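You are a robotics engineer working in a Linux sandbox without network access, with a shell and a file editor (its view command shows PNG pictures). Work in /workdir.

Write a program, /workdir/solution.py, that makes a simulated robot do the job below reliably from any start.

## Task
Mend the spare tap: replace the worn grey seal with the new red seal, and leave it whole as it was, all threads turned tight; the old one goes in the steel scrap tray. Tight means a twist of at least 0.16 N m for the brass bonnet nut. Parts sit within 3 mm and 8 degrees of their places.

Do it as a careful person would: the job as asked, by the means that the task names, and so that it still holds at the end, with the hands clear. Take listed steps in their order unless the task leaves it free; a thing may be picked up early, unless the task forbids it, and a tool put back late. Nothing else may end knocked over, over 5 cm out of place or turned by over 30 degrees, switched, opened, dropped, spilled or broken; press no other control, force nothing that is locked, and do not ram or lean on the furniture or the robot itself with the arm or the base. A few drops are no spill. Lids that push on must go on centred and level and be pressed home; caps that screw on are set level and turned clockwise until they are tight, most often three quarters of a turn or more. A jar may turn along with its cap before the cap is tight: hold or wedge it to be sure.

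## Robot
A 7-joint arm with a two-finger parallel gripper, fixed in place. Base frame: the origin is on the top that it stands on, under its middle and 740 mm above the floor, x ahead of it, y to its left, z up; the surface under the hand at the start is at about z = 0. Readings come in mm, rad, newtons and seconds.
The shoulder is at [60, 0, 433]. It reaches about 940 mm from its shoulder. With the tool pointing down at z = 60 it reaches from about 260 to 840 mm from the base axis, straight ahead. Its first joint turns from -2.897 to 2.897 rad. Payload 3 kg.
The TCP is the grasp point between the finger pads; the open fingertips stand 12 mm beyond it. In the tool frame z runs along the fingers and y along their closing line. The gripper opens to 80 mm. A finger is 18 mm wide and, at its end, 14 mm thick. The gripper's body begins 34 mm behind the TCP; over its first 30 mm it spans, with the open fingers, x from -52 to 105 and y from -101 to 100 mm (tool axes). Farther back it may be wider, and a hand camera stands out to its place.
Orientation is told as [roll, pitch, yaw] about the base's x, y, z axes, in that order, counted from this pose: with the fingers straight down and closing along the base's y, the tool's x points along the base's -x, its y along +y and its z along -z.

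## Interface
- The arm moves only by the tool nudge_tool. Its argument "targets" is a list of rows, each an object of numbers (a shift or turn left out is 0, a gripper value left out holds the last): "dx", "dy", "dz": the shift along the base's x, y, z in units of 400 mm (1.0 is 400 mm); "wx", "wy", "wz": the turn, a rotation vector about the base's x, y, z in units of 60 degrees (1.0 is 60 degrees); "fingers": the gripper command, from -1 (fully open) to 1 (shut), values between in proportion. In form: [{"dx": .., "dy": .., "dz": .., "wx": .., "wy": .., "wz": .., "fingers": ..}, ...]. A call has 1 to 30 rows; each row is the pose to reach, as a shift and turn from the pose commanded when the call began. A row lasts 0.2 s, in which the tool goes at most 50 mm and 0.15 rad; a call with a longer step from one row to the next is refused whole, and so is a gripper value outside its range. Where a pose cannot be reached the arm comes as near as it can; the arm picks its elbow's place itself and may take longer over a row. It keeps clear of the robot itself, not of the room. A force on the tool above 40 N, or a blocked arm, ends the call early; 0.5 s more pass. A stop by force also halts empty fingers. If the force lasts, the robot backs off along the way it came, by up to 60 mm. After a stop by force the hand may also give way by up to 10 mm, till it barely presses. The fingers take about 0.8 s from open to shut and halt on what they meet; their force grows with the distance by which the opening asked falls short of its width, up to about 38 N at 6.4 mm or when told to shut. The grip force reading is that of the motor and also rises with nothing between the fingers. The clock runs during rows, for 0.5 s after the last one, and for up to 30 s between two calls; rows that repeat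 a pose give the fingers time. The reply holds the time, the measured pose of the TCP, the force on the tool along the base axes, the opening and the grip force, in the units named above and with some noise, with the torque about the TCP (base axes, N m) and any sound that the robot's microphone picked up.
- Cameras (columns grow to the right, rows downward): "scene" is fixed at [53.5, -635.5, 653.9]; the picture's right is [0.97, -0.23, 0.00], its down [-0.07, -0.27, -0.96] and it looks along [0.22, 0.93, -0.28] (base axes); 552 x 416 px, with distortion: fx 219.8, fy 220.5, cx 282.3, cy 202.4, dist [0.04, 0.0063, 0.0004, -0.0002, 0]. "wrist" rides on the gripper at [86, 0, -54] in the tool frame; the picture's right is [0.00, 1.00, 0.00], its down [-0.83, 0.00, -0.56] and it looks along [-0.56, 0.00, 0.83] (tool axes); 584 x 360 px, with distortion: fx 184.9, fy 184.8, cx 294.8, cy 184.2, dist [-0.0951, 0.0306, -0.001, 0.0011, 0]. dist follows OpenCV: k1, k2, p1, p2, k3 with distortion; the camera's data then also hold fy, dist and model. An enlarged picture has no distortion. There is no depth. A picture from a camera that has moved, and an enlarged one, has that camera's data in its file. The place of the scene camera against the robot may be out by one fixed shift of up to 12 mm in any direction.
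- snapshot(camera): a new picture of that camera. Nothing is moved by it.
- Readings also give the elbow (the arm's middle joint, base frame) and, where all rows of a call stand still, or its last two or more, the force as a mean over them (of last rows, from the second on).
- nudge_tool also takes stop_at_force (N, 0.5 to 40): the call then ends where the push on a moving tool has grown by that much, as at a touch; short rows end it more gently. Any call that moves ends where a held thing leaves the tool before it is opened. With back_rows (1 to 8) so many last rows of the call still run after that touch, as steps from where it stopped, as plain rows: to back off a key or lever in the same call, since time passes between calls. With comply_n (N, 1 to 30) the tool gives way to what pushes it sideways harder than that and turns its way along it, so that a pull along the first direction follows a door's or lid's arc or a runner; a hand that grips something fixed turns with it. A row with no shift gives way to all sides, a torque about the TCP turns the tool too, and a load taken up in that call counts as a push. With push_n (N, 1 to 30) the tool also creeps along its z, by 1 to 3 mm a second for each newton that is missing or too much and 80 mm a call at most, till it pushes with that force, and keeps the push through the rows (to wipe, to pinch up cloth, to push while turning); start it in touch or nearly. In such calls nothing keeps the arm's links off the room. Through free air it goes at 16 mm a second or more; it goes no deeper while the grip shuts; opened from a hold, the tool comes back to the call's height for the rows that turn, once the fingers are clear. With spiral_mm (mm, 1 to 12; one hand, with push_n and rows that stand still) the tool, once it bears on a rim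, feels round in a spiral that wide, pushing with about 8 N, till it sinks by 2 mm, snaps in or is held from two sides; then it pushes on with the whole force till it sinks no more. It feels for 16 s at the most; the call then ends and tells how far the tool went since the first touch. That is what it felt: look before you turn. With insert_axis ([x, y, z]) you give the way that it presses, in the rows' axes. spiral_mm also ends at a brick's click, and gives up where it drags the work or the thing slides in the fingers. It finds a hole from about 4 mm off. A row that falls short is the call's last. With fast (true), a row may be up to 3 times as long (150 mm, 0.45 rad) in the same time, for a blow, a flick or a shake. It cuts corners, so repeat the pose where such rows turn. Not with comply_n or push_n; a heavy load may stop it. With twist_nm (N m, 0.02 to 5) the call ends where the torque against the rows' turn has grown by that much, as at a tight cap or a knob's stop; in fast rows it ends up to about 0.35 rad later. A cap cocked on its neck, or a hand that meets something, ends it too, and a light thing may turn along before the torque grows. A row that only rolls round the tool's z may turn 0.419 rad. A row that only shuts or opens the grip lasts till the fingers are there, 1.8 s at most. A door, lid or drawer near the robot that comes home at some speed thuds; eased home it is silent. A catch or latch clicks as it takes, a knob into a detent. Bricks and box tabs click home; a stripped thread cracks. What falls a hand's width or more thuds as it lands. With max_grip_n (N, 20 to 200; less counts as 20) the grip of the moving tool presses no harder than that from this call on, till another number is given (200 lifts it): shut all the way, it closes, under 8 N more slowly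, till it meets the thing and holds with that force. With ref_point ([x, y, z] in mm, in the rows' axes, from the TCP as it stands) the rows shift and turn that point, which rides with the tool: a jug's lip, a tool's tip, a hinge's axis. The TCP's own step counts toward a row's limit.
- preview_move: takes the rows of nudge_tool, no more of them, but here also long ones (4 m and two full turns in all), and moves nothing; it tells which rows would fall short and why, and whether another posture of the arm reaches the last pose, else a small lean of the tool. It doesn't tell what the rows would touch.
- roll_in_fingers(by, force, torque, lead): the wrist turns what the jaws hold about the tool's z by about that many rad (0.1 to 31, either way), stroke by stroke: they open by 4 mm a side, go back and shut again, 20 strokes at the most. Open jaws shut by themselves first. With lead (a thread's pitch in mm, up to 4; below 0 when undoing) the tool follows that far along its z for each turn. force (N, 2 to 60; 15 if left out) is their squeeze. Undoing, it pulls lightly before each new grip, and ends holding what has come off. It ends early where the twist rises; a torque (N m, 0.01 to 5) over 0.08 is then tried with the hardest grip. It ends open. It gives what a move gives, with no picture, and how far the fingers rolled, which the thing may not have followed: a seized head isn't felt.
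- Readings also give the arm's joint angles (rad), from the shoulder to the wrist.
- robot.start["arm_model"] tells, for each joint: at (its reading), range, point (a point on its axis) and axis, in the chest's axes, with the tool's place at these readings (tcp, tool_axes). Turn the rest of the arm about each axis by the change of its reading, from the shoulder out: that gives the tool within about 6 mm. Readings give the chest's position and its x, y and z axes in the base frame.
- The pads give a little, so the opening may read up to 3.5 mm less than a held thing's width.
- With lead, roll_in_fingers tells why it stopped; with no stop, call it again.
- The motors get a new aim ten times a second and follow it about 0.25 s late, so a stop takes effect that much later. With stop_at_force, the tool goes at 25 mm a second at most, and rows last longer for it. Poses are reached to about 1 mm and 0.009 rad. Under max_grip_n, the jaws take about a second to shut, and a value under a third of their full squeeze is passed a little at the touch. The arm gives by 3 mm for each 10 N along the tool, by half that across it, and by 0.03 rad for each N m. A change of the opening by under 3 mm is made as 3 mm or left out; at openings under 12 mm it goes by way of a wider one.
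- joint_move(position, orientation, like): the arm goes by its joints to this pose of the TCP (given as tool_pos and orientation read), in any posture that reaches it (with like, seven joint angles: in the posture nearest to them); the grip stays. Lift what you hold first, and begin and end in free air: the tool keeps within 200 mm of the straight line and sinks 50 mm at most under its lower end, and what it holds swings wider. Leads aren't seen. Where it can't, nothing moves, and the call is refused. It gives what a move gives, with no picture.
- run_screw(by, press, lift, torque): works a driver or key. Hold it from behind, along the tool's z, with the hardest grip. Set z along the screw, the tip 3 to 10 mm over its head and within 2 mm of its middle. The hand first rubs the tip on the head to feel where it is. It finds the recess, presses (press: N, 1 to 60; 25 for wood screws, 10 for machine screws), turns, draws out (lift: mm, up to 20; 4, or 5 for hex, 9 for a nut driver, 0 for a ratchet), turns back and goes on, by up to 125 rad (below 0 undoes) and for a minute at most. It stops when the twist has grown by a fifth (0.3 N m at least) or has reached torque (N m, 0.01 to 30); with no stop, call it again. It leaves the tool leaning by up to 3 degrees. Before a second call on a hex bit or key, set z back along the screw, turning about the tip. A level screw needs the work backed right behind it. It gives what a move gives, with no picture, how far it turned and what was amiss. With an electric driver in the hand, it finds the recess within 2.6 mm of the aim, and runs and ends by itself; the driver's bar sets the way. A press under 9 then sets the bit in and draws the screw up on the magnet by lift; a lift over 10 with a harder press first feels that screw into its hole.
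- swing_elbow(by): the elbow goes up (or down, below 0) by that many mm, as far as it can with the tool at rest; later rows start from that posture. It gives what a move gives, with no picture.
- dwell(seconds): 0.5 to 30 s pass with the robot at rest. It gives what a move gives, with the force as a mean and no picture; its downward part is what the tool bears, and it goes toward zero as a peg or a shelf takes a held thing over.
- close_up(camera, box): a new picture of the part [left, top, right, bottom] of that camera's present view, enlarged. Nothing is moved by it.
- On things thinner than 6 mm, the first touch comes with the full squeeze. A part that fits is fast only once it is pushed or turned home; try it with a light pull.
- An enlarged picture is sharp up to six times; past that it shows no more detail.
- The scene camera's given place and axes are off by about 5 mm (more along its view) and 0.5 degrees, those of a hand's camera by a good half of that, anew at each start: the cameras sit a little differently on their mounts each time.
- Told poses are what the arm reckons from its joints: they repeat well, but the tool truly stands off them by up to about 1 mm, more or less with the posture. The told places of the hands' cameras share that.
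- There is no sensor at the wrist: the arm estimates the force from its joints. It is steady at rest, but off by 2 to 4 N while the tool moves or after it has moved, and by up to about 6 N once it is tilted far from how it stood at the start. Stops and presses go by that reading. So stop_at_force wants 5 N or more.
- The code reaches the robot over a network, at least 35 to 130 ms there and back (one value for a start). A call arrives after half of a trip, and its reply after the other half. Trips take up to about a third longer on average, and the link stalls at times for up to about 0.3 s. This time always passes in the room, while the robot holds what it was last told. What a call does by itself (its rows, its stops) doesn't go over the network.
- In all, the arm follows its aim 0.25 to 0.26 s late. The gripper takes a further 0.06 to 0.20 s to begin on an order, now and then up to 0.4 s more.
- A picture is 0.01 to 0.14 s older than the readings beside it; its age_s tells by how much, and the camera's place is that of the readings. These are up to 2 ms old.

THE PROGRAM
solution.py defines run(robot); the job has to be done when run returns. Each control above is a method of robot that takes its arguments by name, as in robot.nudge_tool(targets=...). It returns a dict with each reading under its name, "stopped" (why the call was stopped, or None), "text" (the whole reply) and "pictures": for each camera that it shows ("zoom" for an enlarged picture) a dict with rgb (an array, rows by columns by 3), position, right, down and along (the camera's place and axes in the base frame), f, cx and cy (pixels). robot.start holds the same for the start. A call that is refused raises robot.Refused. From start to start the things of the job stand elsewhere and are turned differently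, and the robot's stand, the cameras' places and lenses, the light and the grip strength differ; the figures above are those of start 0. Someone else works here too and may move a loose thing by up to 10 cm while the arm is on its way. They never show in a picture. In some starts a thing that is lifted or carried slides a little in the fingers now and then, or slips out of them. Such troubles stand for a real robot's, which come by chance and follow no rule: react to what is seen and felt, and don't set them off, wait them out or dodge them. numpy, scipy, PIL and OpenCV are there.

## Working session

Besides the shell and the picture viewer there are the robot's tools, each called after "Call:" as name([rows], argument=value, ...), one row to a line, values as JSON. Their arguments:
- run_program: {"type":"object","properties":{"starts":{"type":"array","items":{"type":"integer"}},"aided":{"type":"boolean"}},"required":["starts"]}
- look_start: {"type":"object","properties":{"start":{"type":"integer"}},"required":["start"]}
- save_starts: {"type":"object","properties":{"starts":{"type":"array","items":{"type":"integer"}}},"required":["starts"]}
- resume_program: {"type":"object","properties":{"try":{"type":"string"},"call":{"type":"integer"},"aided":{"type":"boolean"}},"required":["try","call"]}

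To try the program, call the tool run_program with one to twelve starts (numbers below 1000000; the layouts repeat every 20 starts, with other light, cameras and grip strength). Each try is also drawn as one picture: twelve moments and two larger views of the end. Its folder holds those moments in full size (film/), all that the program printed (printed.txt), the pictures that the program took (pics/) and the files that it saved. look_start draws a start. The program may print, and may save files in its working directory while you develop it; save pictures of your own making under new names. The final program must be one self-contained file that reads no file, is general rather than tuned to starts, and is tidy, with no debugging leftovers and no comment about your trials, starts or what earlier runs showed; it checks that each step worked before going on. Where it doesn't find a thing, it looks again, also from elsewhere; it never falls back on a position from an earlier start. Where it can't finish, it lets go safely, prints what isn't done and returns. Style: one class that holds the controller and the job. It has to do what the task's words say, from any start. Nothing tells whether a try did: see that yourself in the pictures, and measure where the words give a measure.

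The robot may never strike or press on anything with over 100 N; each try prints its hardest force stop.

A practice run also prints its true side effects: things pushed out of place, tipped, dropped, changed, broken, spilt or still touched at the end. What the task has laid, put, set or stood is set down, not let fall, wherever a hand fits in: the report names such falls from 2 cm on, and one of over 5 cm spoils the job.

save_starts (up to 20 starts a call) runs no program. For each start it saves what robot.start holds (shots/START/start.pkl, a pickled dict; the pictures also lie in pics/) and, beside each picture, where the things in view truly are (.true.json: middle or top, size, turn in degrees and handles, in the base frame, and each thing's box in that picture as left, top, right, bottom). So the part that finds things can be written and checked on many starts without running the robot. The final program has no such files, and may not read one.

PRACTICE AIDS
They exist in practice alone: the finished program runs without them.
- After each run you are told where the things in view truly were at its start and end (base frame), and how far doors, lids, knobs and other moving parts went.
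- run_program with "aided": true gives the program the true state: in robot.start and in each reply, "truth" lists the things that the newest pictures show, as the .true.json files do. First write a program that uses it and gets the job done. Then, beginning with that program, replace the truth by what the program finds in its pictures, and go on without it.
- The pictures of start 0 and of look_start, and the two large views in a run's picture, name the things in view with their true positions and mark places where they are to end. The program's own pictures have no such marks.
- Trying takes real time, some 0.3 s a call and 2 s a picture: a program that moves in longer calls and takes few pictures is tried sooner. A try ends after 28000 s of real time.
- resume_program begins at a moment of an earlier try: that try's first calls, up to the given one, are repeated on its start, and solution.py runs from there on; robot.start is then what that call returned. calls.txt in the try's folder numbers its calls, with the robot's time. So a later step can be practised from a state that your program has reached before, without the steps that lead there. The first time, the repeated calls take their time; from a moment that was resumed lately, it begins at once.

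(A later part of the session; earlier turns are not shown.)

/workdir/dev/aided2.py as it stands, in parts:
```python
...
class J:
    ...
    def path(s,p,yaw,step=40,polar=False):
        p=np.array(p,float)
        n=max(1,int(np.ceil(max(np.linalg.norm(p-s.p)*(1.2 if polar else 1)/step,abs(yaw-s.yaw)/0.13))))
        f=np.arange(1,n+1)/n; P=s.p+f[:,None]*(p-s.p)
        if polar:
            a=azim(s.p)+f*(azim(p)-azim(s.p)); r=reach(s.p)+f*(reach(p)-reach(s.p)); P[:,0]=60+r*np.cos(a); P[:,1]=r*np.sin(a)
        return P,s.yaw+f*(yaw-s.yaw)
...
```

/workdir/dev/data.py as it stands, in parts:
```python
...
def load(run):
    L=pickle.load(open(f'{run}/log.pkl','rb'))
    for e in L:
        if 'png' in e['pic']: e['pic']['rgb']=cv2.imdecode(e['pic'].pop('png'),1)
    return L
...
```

```bash
cd /workdir && cat runs/018_start101/trace.txt | cut -c1-220; echo; cut -c1-230 runs/018_start102/trace.txt | sed -e 's/; the commanded pose is now the measured one//' -e 's/the force on the tool changed by as much as was asked/TOUCH/' | awk 'NR<=22 || /fit|cal|====|stop|heard/ || NR>135'
```

```text
1 survey/travel/go/slide [477.3, -86.0, 349.9] F [0.5, 0.5, -0.3] w 80.1 0.0 q [-0.24, -0.08, -0.14]
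2 survey/travel/jump [518.7, 22.1, 349.5] F [1.0, 0.3, 0.1] w 80.1 0.1 q [-0.06, -0.01, 0.4]
4 survey/travel/jump [530.8, 144.6, 350.0] F [1.0, 1.4, 0.1] w 80.1 0.1 q [0.1, 0.01, 0.97]
6 survey/travel/jump [508.5, 273.4, 349.7] F [1.2, -0.5, -0.1] w 80.1 0.1 q [0.23, -0.01, 1.58]
6 survey/travel/go/slide [508.6, 273.2, 349.8] F [1.2, -0.5, -0.1] w 80.1 0.0 q [0.23, -0.01, 1.57]
9 survey/jump [508.8, 273.2, 349.9] F [1.2, 0.8, 0.8] w 80.1 0.1 q [0.26, -0.01, 0.02]
13 survey/jump [508.7, 273.6, 349.7] F [0.2, -0.2, 1.3] w 80.1 0.0 q [0.29, -0.02, -1.57]
16 survey/jump [508.7, 273.6, 350.4] F [1.5, 1.4, 0.4] w 80.1 0.1 q [0.32, -0.01, -3.13]
17 survey/jump [508.6, 273.8, 254.3] F [0.8, 0.6, 0.8] w 80.1 0.1 q [0.05, -0.02, -3.12]
20 survey/jump [508.5, 273.1, 204.8] F [0.7, 1.1, 0.5] w 80.1 0.0 q [-0.03, 0.01, -1.59]
23 survey/jump [508.3, 273.8, 255.4] F [0.5, -0.4, -1.3] w 80.1 0.1 q [-0.04, 0.01, 0.01]
26 survey/jump [508.6, 273.6, 205.0] F [0.7, 0.5, 0.9] w 80.1 0.1 q [-0.01, -0.0, 1.57]
   cal [0.38, -1.43, -2.26, -0.31, 0.01, -0.35] tap [505.4, 271.8] -115.3 8 err [0.5, -0.5] -0.3
===== take_off handle
27 take_off/pick/reach_for/travel/go/slide [508.6, 273.3, 212.9] F [0.4, 1.2, 0.0] w 80.1 0.0 q [-0.01, -0.0, 1.56]
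34 take_off/pick/reach_for/travel/jump [505.0, 271.7, 213.0] F [1.2, -0.6, 0.8] w 80.1 0.1 q [0.07, -0.03, -3.21]
35 take_off/pick/reach_for/travel/go/slide [505.0, 271.7, 212.9] F [1.2, -0.6, 0.8] w 58.1 0.0 q [0.07, -0.03, -3.21]
   fit handle match 0.79 at [493.5, 264.8, 140.6] rel [13.4, -1.0, -72.3] rot [32.4, -0.1] | err [13.7, -0.9, -12.6] yaw 3.7 truetilt 4
36 take_off/pick/reach_for/travel/jump [505.0, 271.7, 212.9] F [1.1, -0.6, 0.8] w 58.1 0.1 q [0.07, -0.03, -3.21]
37 take_off/pick/reach_for/travel/go/slide [505.5, 272.0, 200.9] F [0.2, 0.7, 1.1] w 58.1 0.0 q [0.07, -0.04, -3.2]
   fit handle match 0.73 at [491.9, 264.2, 140.8] rel [15.6, -1.5, -60.1] rot [32.9, -0.1] | err [15.3, -1.4, -12.4] yaw 4.2 truetilt 4
Stopped: there is no room for the hand at the handle. Not done: take off the handle, take off the shroud, take off the nut, take off the cartridge, scrap the old seal, put on the new seal, put on the cartridge, put on th

2 survey/travel/jump [389.6, -212.8, 352.1] F [0.0, -1.6, 0.0] w 80.0 0.1 q [-0.01, -0.01, 0.64]
4 survey/travel/jump [296.3, -268.5, 352.2] F [0.2, 0.6, 0.5] w 80.0 0.1 q [-0.0, 0.0, 1.56]
5 survey/travel/go/slide [296.6, -268.3, 349.8] F [-0.2, 0.8, 0.7] w 80.0 0.2 q [-0.0, 0.0, 1.56]
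8 survey/jump [296.7, -268.5, 349.8] F [-1.2, 0.7, 0.3] w 80.0 0.1 q [-0.02, -0.01, 0.02]
11 survey/jump [296.3, -268.7, 350.4] F [0.2, 0.7, 1.2] w 80.0 0.0 q [0.01, 0.0, -1.59]
14 survey/jump [296.0, -268.3, 349.9] F [-0.9, -0.8, 1.4] w 80.0 0.1 q [-0.06, -0.04, -3.11]
15 survey/jump [296.3, -268.5, 255.2] F [-0.4, -0.1, 0.8] w 80.0 0.1 q [-0.1, -0.04, -3.11]
18 survey/jump [296.6, -268.8, 204.6] F [1.0, 0.3, 1.3] w 80.0 0.0 q [0.02, -0.0, -1.58]
21 survey/jump [296.2, -269.0, 254.8] F [-0.7, -0.7, 0.1] w 80.0 0.1 q [-0.02, -0.01, 0.02]
24 survey/jump [296.4, -268.5, 204.8] F [-1.3, 1.3, -0.4] w 80.0 0.0 q [0.12, 0.01, 1.56]
   cal [3.51, -1.33, -6.91, 0.18, 0.1, 0.24] tap [293.0, -274.1] -24.6 8 err [-0.0, -2.3] 0.4
===== take_off handle
25 take_off/pick/reach_for/travel/go/slide [296.5, -268.5, 212.8] F [-1.4, 0.5, 1.0] w 80.0 0.1 q [0.12, 0.02, 1.55]
28 take_off/pick/reach_for/travel/jump [292.9, -274.0, 212.6] F [0.1, -1.4, 0.2] w 80.0 0.2 q [-0.05, 0.0, -0.44]
30 take_off/pick/reach_for/travel/go/slide [292.9, -274.0, 212.5] F [0.2, -1.4, 0.2] w 58.0 0.1 q [-0.05, 0.0, -0.44]
   fit handle match 0.82 at [295.2, -274.8, 151.4] rel [2.2, 0.1, -61.1] rot [-0.2, 0.2] | err [2.4, -2.1, -1.7] yaw 0.2 truetilt 4
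30 take_off/pick/reach_for/travel/jump [292.9, -274.0, 212.6] F [0.1, -1.4, 0.2] w 58.0 0.1 q [-0.05, 0.0, -0.44]
31 take_off/pick/reach_for/travel/go/slide [293.1, -273.8, 211.5] F [-1.1, 0.4, 0.9] w 58.0 0.1 q [-0.05, 0.0, -0.44]
34 take_off/pick/reach_for/slide [293.1, -274.1, 165.3] F [-0.1, -0.8, 1.3] w 58.0 0.0 q [-0.04, 0.05, -0.48]
35 take_off/pick/close_on/fingers [293.1, -273.7, 165.2] F [1.7, 1.1, 0.3] w 35.2 43.2 q [-0.04, 0.05, -0.48]
38 take_off/pick/slide [293.3, -274.2, 185.0] F [0.9, -0.3, 1.7] w 35.2 43.0 q [-0.06, 0.02, -0.46]
38 take_off/pick/go/slide [293.1, -274.1, 192.9] F [1.0, -0.1, -0.8] w 35.2 43.5 q [-0.06, 0.02, -0.45]
   fit handle match 0.75 at [293.6, -276.3, 180.3] rel [1.4, -1.8, -12.6] rot [-0.2, 3.2] | err [1.7, -1.9, 0.1] yaw 0.2 truetilt 4
   fit handle match 0.97 at [208.0, -399.6, 13.5] rel [-0.6, -1.9, -11.8] rot [-0.0, 4.0] | err [0.3, -1.3, -0.0] yaw -0.1 truetilt 1
46 take_off/park/lower/slide [209.9, -397.7, 13.0] F [0.2, 1.5, 0.4] w 35.2 42.9 q [0.11, 0.09, -1.52] stopped in row 7: TOUCH; the commanded pose now lies on the row's line, as far 
   fit handle match 1.00 at [210.5, -399.1, -1.0] rel [-0.0, 0.0, -62.3] rot [0.7, 0.2] | err [0.6, -2.8, -1.0] yaw 0.6 truetilt 0
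===== take_off shroud
   fit shroud match 1.00 at [293.8, -274.4, 66.1] rel [0.8, 0.4, -145.6] rot [-0.2, 0.0] | err [0.8, -2.2, -1.5] yaw 0.4 truetilt 0
63 take_off/pick/slide [293.3, -273.8, 155.9] F [1.0, 2.9, -0.5] w 52.9 43.5 q [-0.01, 0.01, -0.44] heard: pop
   fit shroud match 0.79 at [293.8, -276.0, 178.1] rel [1.6, -1.6, -71.0] rot [-0.2, -0.5] | err [1.6, -1.5, -1.4] yaw 1.0 truetilt 0
   fit shroud match 0.99 at [325.1, -441.5, 13.8] rel [-0.2, -1.4, -71.2] rot [-0.2, -0.5] | err [0.2, -1.9, -1.7] yaw 0.9 truetilt 0
75 take_off/park/lower/slide [325.7, -439.8, 69.4] F [-0.8, 0.4, 1.8] w 53.2 43.3 q [-0.0, 0.02, -1.52] stopped in row 12: TOUCH; the commanded pose now lies on the row's line, as fa
   fit shroud match 0.95 at [325.8, -441.3, -1.4] rel [-0.6, -0.1, -118.2] rot [-0.0, -0.3] | err [0.1, -1.5, -0.9] yaw 0.9 truetilt 0
===== take_off nut
   fit nut match 0.75 at [292.7, -273.8, 80.5] rel [-0.7, 0.1, -122.4] rot [-0.0, 0.0] | err [-0.5, -2.2, 1.7] yaw 0.4 truetilt 0
206 take_off/pick/unscrew/roll [293.6, -272.2, 147.6] F [0.2, -1.6, -2.9] w 44.5 25.0 q [0.62, -0.86, -3.48] fingers rolled: -3.665 strokes: 2 stopped: it has come off its thread and is still held
   fit nut match 0.87 at [293.2, -275.5, 177.8] rel [0.9, -1.9, -57.0] rot [-0.0, -0.8] | err [0.8, -1.3, -0.1] yaw -2.5 truetilt 1
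   fit nut match 0.84 at [224.3, -514.4, 14.3] rel [-0.0, -1.9, -57.0] rot [-0.0, 0.8] | err [0.4, -1.3, 0.4] yaw -2.6 truetilt 0
233 take_off/park/lower/slide [226.0, -513.2, 57.2] F [1.4, -0.2, -1.0] w 44.5 42.9 q [-0.02, 0.04, -1.16] stopped in row 10: TOUCH; the commanded pose now lies on the row's line, as
   fit nut match 0.86 at [225.2, -515.3, 0.5] rel [0.2, -0.9, -97.8] rot [0.0, 0.0] | err [-0.5, -2.4, 0.6] yaw -2.6 truetilt 0
===== take_off cartridge
   fit cartridge match 0.97 at [292.6, -274.2, 102.1] rel [-0.4, -0.3, -100.7] rot [-1.2, -0.2] | err [-0.8, -1.7, 0.8] yaw -0.8 truetilt 0
   fit cartridge match 0.87 at [292.3, -276.5, 121.9] rel [0.4, -2.3, -35.4] rot [-2.6, 4.7] | err [-0.1, -1.7, -0.3] yaw -2.1 truetilt 0
   fit cartridge match 0.85 at [126.4, -457.8, 12.2] rel [3.1, -1.7, -37.5] rot [-2.1, 1.8] | err [5.4, -1.6, -2.5] yaw -1.1 truetilt 5
260 take_off/park/lower/slide [120.3, -455.8, 35.6] F [-1.9, 0.2, 0.9] w 26.6 43.0 q [0.04, 0.13, -1.14] stopped in row 10: TOUCH; the commanded pose now lies on the row's line, as f
   fit cartridge match 0.92 at [120.9, -457.9, 1.1] rel [-2.6, -0.9, -98.4] rot [-0.8, -0.1] | err [-0.2, -2.2, 0.8] yaw -0.2 truetilt 0
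===== scrap old seal
   fit old seal match 0.88 at [292.8, -273.8, 92.9] rel [-0.1, 0.8, -44.1] rot [-0.1, -0.1] | err [-0.3, -2.1, 0.4] yaw 0.4 truetilt 0
276 scrap/pick/reach_for/lower/slide [293.0, -273.9, 104.5] F [-0.9, 1.0, 1.6] w 35.5 0.0 q [-0.0, 0.02, -0.45] stopped in row 7: TOUCH; the commanded pose now lies on the row's line
   fit old seal match 0.83 at [292.2, -275.7, 122.1] rel [-0.0, -1.7, -13.0] rot [-0.2, 0.9] | err [-0.0, -1.9, 0.7] yaw 0.3 truetilt 0
   fit old seal match 0.89 at [184.1, -192.4, 48.7] rel [-0.9, -1.8, -12.5] rot [-0.2, 1.0] | err [-0.5, -1.6, 0.3] yaw 0.6 truetilt 5
290 scrap/lower/slide [185.9, -191.8, 17.8] F [-1.0, 0.1, 2.4] w 27.0 42.5 q [0.02, 0.04, -0.79] stopped in row 5: TOUCH; the commanded pose now lies on the row's line, as far along 
290 scrap/rise/go/slide [186.0, -192.1, 19.5] F [-2.1, 0.0, 0.9] w 27.0 42.9 q [0.02, 0.04, -0.79]
292 scrap/release/fingers [186.0, -192.0, 19.4] F [-2.1, 0.0, 1.0] w 36.0 0.1 q [0.02, 0.04, -0.79]
293 scrap/release/go/slide [183.9, -193.9, 52.1] F [-0.2, -0.6, -1.7] w 36.0 0.0 q [0.02, 0.03, -0.79]
   fit old seal match 0.96 at [184.8, -193.3, 4.7] rel [2.4, -0.7, -47.3] rot [-0.2, -2.0] | err [0.3, -2.3, 0.3] yaw 0.5 truetilt 0
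===== put_on new seal
294 put_on/pick/reach_for/travel/go/slide [184.6, -193.3, 83.9] F [1.5, 1.8, -0.3] w 36.0 0.1 q [0.01, 0.02, -0.78]
296 put_on/pick/reach_for/travel/jump [96.0, -299.2, 83.5] F [0.3, 0.4, 2.9] w 36.0 0.1 q [-0.0, -0.03, -1.71]
297 put_on/pick/reach_for/travel/go/slide [95.9, -299.0, 45.1] F [0.6, -0.1, 1.7] w 36.0 0.2 q [-0.02, -0.04, -1.7]
   fit new seal match 0.99 at [95.2, -301.0, 0.2] rel [-1.3, -1.8, -44.9] rot [104.4, 0.1] | err [-1.3, -1.7, -0.3] yaw 0.0 truetilt 0
298 put_on/pick/reach_for/travel/jump [94.8, -301.0, 45.4] F [0.6, 0.4, 0.7] w 36.0 0.1 q [-0.02, -0.04, -1.7]
301 put_on/pick/reach_for/lower/slide [95.3, -301.2, 15.4] F [-0.1, 0.0, 1.6] w 36.0 0.0 q [-0.02, -0.04, -1.69]
303 put_on/pick/reach_for/lower/slide [95.2, -300.7, 12.4] F [-1.9, 1.0, 0.7] w 36.0 0.0 q [-0.02, -0.04, -1.69] stopped in row 6: TOUCH; the commanded pose now lies on the row's lin
304 put_on/pick/reach_for/slide [95.1, -300.7, 13.3] F [-1.3, 0.5, 1.1] w 36.0 0.1 q [-0.02, -0.04, -1.69]
305 put_on/pick/close_on/fingers [95.1, -301.0, 13.5] F [-0.1, 1.4, 1.7] w 28.9 0.0 q [-0.03, -0.04, -1.69]
306 put_on/pick/close_on/fingers [95.1, -301.0, 13.4] F [0.1, 1.2, 1.8] w 25.6 6.2 q [-0.03, -0.03, -1.69] stopped in row 1: the held thing left the tool
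307 put_on/pick/rise/go/slide [95.3, -301.2, 27.6] F [0.3, -2.1, 0.8] w 25.6 6.2 q [-0.03, -0.04, -1.68]
   fit new seal match 0.97 at [101.8, -301.1, 10.2] rel [6.5, -1.6, -17.4] rot [104.4, 1.3] | err [5.6, -1.6, -4.3] yaw 1.0 truetilt 0
308 put_on/travel/go/slide [94.8, -300.7, 140.9] F [-0.3, -0.3, 1.1] w 25.6 6.1 q [0.0, -0.09, -1.66]
310 put_on/travel/jump [191.2, -301.3, 141.2] F [-1.1, 0.7, 0.4] w 25.6 6.2 q [-0.02, 0.0, -1.08]
311 put_on/travel/jump [289.4, -270.3, 140.7] F [-0.8, -0.4, 0.3] w 25.6 6.2 q [-0.03, 0.06, -0.48]
312 put_on/travel/go/slide [289.4, -270.2, 140.7] F [-0.4, 0.6, 0.7] w 25.6 5.7 q [-0.15, -0.04, -0.38]
   fit new seal match 0.97 at [295.0, -274.9, 122.6] rel [8.7, -1.8, -17.4] rot [104.3, 1.7] | err [6.6, -1.4, -4.3] yaw 0.7 truetilt 5
313 put_on/go/slide [288.3, -269.9, 141.8] F [0.6, 1.3, 0.4] w 25.6 6.1 q [-0.16, -0.05, -0.37]
315 put_on/lower/slide [287.5, -269.5, 128.8] F [1.8, 0.3, 0.9] w 25.6 6.3 q [-0.12, -0.07, -0.35]
317 put_on/lower/slide [287.4, -269.5, 124.8] F [0.1, 1.4, 4.6] w 25.6 5.6 q [-0.12, -0.07, -0.35]
318 put_on/press_seal_home/release/fingers [287.4, -269.4, 123.6] F [0.1, -0.2, 1.2] w 36.6 0.0 q [-0.12, -0.07, -0.35]
319 put_on/press_seal_home/release/go/slide [292.6, -273.8, 150.1] F [-1.6, 1.3, 0.8] w 36.6 0.1 q [-0.03, 0.0, -0.44]
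320 put_on/press_seal_home/release/go/slide [292.3, -273.9, 151.2] F [-0.9, -0.5, 0.2] w 36.6 0.1 q [-0.0, 0.03, -0.46]
321 put_on/press_seal_home/fingers [292.3, -273.9, 151.1] F [-0.9, -0.5, 0.2] w 15.6 0.0 q [-0.0, 0.03, -0.46]
323 put_on/press_seal_home/lower/slide [293.3, -274.5, 132.2] F [0.3, -0.8, 3.8] w 15.6 0.0 q [0.0, 0.04, -0.46]
325 put_on/press_seal_home/lower/slide [293.7, -274.6, 132.3] F [0.2, -1.8, 4.2] w 15.6 0.5 q [0.0, 0.04, -0.46] stopped in row 4: TOUCH; the commanded pose now lies on the row's lin
326 put_on/press_seal_home/press [293.8, -274.2, 131.8] F [-0.4, -0.5, 4.2] w 15.8 0.6 q [0.0, 0.04, -0.46] stops so far: 1, the hardest at 59 N stopped in row 3: the force on the tool passed its limit at 59 N (the readings are fr
327 put_on/press_seal_home/press [295.0, -275.1, 131.8] F [1.0, -0.5, 6.2] w 15.8 0.1 q [0.0, 0.04, -0.46] stops so far: 2, the hardest at 83 N stopped in row 4: the force on the tool passed its limit at 83 N (the readings are fro
330 put_on/press_seal_home/press [296.1, -275.9, 130.0] F [1.3, 3.3, 28.7] w 15.8 0.6 q [0.01, 0.04, -0.47] stops so far: 2, the hardest at 83 N
333 put_on/press_seal_home/press [296.1, -275.9, 130.0] F [1.1, 3.3, 28.8] w 15.8 0.2 q [0.01, 0.04, -0.47] stops so far: 2, the hardest at 83 N
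334 put_on/press_seal_home/go/slide [293.2, -274.3, 132.0] F [1.8, 1.3, 5.1] w 15.6 0.3 q [0.0, 0.04, -0.47] stops so far: 2, the hardest at 83 N
335 put_on/press_seal_home/go/slide [292.4, -273.8, 138.7] F [-0.4, 0.0, 2.3] w 15.6 0.0 q [0.0, 0.04, -0.46] stops so far: 2, the hardest at 83 N
335 put_on/travel/jump [292.5, -273.9, 138.7] F [-0.4, 0.0, 2.2] w 15.6 0.1 q [0.0, 0.04, -0.46] stops so far: 2, the hardest at 83 N
336 put_on/travel/go/slide [292.5, -273.6, 136.6] F [-0.6, -1.2, 3.1] w 15.6 0.1 q [0.0, 0.04, -0.46] stops so far: 2, the hardest at 83 N
   fit new seal match 0.80 at [281.5, -268.2, 110.1] rel [-12.3, 0.2, -26.5] rot [0.1, 0.1] | err [0.5, -2.2, 0.6] yaw -104.6 truetilt 9
Stopped: the new seal is not home. Not done: put on the new seal, put on the cartridge, put on the nut, put on the shroud, put on the handle
```

```bash
cd /workdir && python3 - <<'E'
import sys; sys.path.insert(0,'dev')
from data import *
from scipy.spatial.transform import Rotation as Rot
np.set_printoptions(suppress=True,linewidth=200,precision=2)
for run in ['runs/018_start101','runs/018_start102','runs/015_start103','runs/015_start104']:
    L=[e for e in load(run) if e.get('wrist','scene' not in e['tag'])]
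    H=[e['hand'][:3,:3] if 'hand' in e else e['R']@np.diag([-1,1,-1]) for e in L]; P=[e['hand'][:3,3] if 'hand' in e else e['p'] for e in L]
    d=np.array([e['pic']['position']-p for e,p in zip(L,P)])
    A=np.vstack([np.c_[h,np.eye(3)[:,:2]] for h in H]); x=np.linalg.lstsq(A,d.ravel(),rcond=None)[0]; r=(d.ravel()-A@x).reshape(-1,3)
    print(run,len(L),'mount',x[:3],'world',x[3:],'res',r.std(0),abs(r).max(0))
    M=[h.T@np.array([e['pic'][k] for k in('right','down','along')]).T for e,h in zip(L,H)]
    rv=np.array([Rot.from_matrix(m@M[0].T).as_rotvec() for m in M]); print('   axes spread mrad',rv.std(0)*1000,(rv-rv.mean(0))[:14].T*1000)
    print('  ',r[:14].T)
print(M[0])
E
cat runs/018_start102/pics/010*.json | head -50; ls runs/018_start102/pics | head -3
```

```text
runs/018_start101 16 mount [-86.24   0.01  54.2 ] world [-0.48 -1.33] res [0.2  0.13 0.21] [0.38 0.3  0.53]
   axes spread mrad [1.45 1.16 1.04] [[-1.98  0.3   0.3  -2.16 -2.2  -0.33 -0.41  0.71  0.61  2.23 -0.38 -1.86 -0.35  1.68]
 [-1.2  -1.31 -1.31 -1.07 -1.13  1.75  1.7  -0.04  0.23  1.84  1.54 -0.3  -1.48  0.3 ]
 [ 1.8   0.48  0.48 -0.64 -0.9  -0.83 -1.25 -1.5  -1.98  0.65  1.08  1.35  0.19  0.64]]
   [[-0.08 -0.23 -0.23 -0.02 -0.02 -0.15 -0.15  0.21  0.31 -0.1   0.38  0.    0.28  0.14]
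 [-0.1  -0.06 -0.06  0.2   0.3   0.    0.   -0.02 -0.02  0.22 -0.06 -0.05 -0.22 -0.04]
 [ 0.1  -0.   -0.   -0.17 -0.17  0.13  0.13 -0.   -0.2   0.27  0.53 -0.04  0.16 -0.3 ]]
runs/018_start102 39 mount [-86.23   0.01  54.34] world [-0.07 -1.78] res [0.18 0.17 0.15] [0.49 0.41 0.41]
   axes spread mrad [1.61 1.56 0.73] [[-1.39  4.21  4.34  1.25  1.19  0.48  0.47  2.57  2.65  2.39 -1.23 -0.6   3.66 -1.16]
 [ 0.34 -1.5  -1.51 -2.26 -2.23  1.34  1.37  3.84  3.87  2.46  1.79 -0.91 -2.39 -0.24]
 [-0.51 -0.53 -0.53 -1.29 -1.65  0.66  0.31  0.49  0.04 -0.62 -0.43 -0.24 -0.    0.87]]
   [[ 0.2  -0.03 -0.03 -0.36 -0.26 -0.2  -0.2   0.27  0.17 -0.03  0.07  0.04  0.21  0.13]
 [ 0.04 -0.22 -0.22 -0.08  0.02 -0.09 -0.09  0.19  0.19 -0.09  0.12  0.19 -0.01  0.1 ]
 [-0.04  0.09  0.19 -0.21 -0.21  0.09  0.09 -0.02 -0.02 -0.01  0.19 -0.2  -0.14  0.21]]
runs/015_start103 67 mount [-86.2    0.01  54.28] world [-1.26 -0.38] res [0.16 0.22 0.16] [0.42 0.75 0.47]
   axes spread mrad [0.83 0.64 0.83] [[ 0.14 -0.77  0.15  0.15 -0.49 -0.47 -0.14 -0.05  1.28  1.33  0.85  0.83  1.21  1.28]
 [ 0.3  -1.14 -0.62 -0.56 -1.   -1.1   0.75  0.74 -0.88 -0.96 -0.7  -0.59 -0.17 -0.01]
 [-0.9   1.3  -1.11 -1.12 -1.63 -2.41 -0.02 -0.7  -1.08 -1.46 -0.54 -0.5   1.72  2.6 ]]
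   [[-0.14  0.11 -0.02 -0.02 -0.02 -0.02  0.07  0.07  0.03  0.03 -0.41 -0.41  0.07  0.07]
 [-0.26 -0.05  0.34  0.34  0.55  0.55  0.17  0.17 -0.02  0.08 -0.02  0.08 -0.24 -0.34]
 [ 0.14 -0.01 -0.01 -0.01 -0.06 -0.06 -0.13 -0.13 -0.13 -0.13 -0.13 -0.03 -0.18 -0.18]]
runs/015_start104 75 mount [-86.12  -0.02  54.26] world [ 0.11 -0.97] res [0.14 0.16 0.18] [0.36 0.47 0.46]
   axes spread mrad [0.63 0.59 0.84] [[-0.14  0.47 -0.26 -0.26 -0.54 -0.51  1.3   1.31  0.65  0.7  -0.1  -0.1   0.02 -0.03]
 [-0.11 -0.14 -0.43 -0.43  0.09  0.08  0.64  0.66  0.01  0.01 -0.6  -0.52 -0.21 -0.12]
 [-0.18  0.4  -1.35 -1.35 -0.44 -0.53 -0.5  -1.27 -0.33 -1.04 -0.17 -0.17  2.46  2.79]]
   [[-0.09  0.04 -0.1  -0.1  -0.19 -0.19 -0.1  -0.1  -0.05 -0.15  0.06  0.06 -0.05 -0.05]
 [ 0.09 -0.04 -0.08 -0.08 -0.07 -0.07 -0.15 -0.05 -0.02 -0.02  0.2   0.2   0.05 -0.05]
 [ 0.24 -0.   -0.13 -0.13  0.01  0.01 -0.19 -0.19 -0.06 -0.06 -0.36 -0.46 -0.02 -0.02]]
[[ 0.    0.83  0.56]
 [ 1.   -0.   -0.  ]
 [-0.    0.56 -0.83]]
{"position": [240.4, -204.8, 404.1], "right": [0.7605, 0.6494, -0.0025], "down": [0.5378, -0.6277, 0.5629], "along": [0.3639, -0.4293, -0.8265], "f": 1078.3, "cx": 282.0, "cy": 447.8, "age_s": 0.029}000_scene.json
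000_scene.png
000_wrist.json
```

```bash
cd /workdir && ls && ls dev runs | head -80 && wc -l dev/*.py && cat dev/build.sh
```

```text
dev
pics
runs
shots
solution.py
start0
dev:
aided1.py
aided2.py
ba.py
build.sh
data.py
debug.py
dims.py
e1.py
e10.py
e2.py
e3.py
e4.py
e5.py
e6.py
e7.py
e8.py
e9.py
fit.py
grid.py
lib.py
main.py
mk.sh

runs:
002_start0
003_start18
004_start0
005_start0
006_start0
007_start20
008_start20
009_start20
010_start40
011_start20
012_start20
013_start20
014_start1
014_start10
014_start2
015_start101
015_start102
015_start103
015_start104
016_start101
016_start102
017_start101
017_start102
018_start101
018_start102
   226 dev/aided1.py
   302 dev/aided2.py
    41 dev/ba.py
    28 dev/data.py
    99 dev/debug.py
    48 dev/dims.py
    12 dev/e1.py
    16 dev/e10.py
    24 dev/e2.py
    17 dev/e3.py
    27 dev/e4.py
    24 dev/e5.py
    28 dev/e6.py
    25 dev/e7.py
    34 dev/e8.py
    26 dev/e9.py
   129 dev/fit.py
    18 dev/grid.py
   105 dev/lib.py
   869 dev/main.py
  2098 total
#!/bin/bash
cd /workdir; (cat dev/main.py; echo "AIDED=${1:-0}"; cat dev/debug.py) > solution.py; python3 -c "import solution"
```

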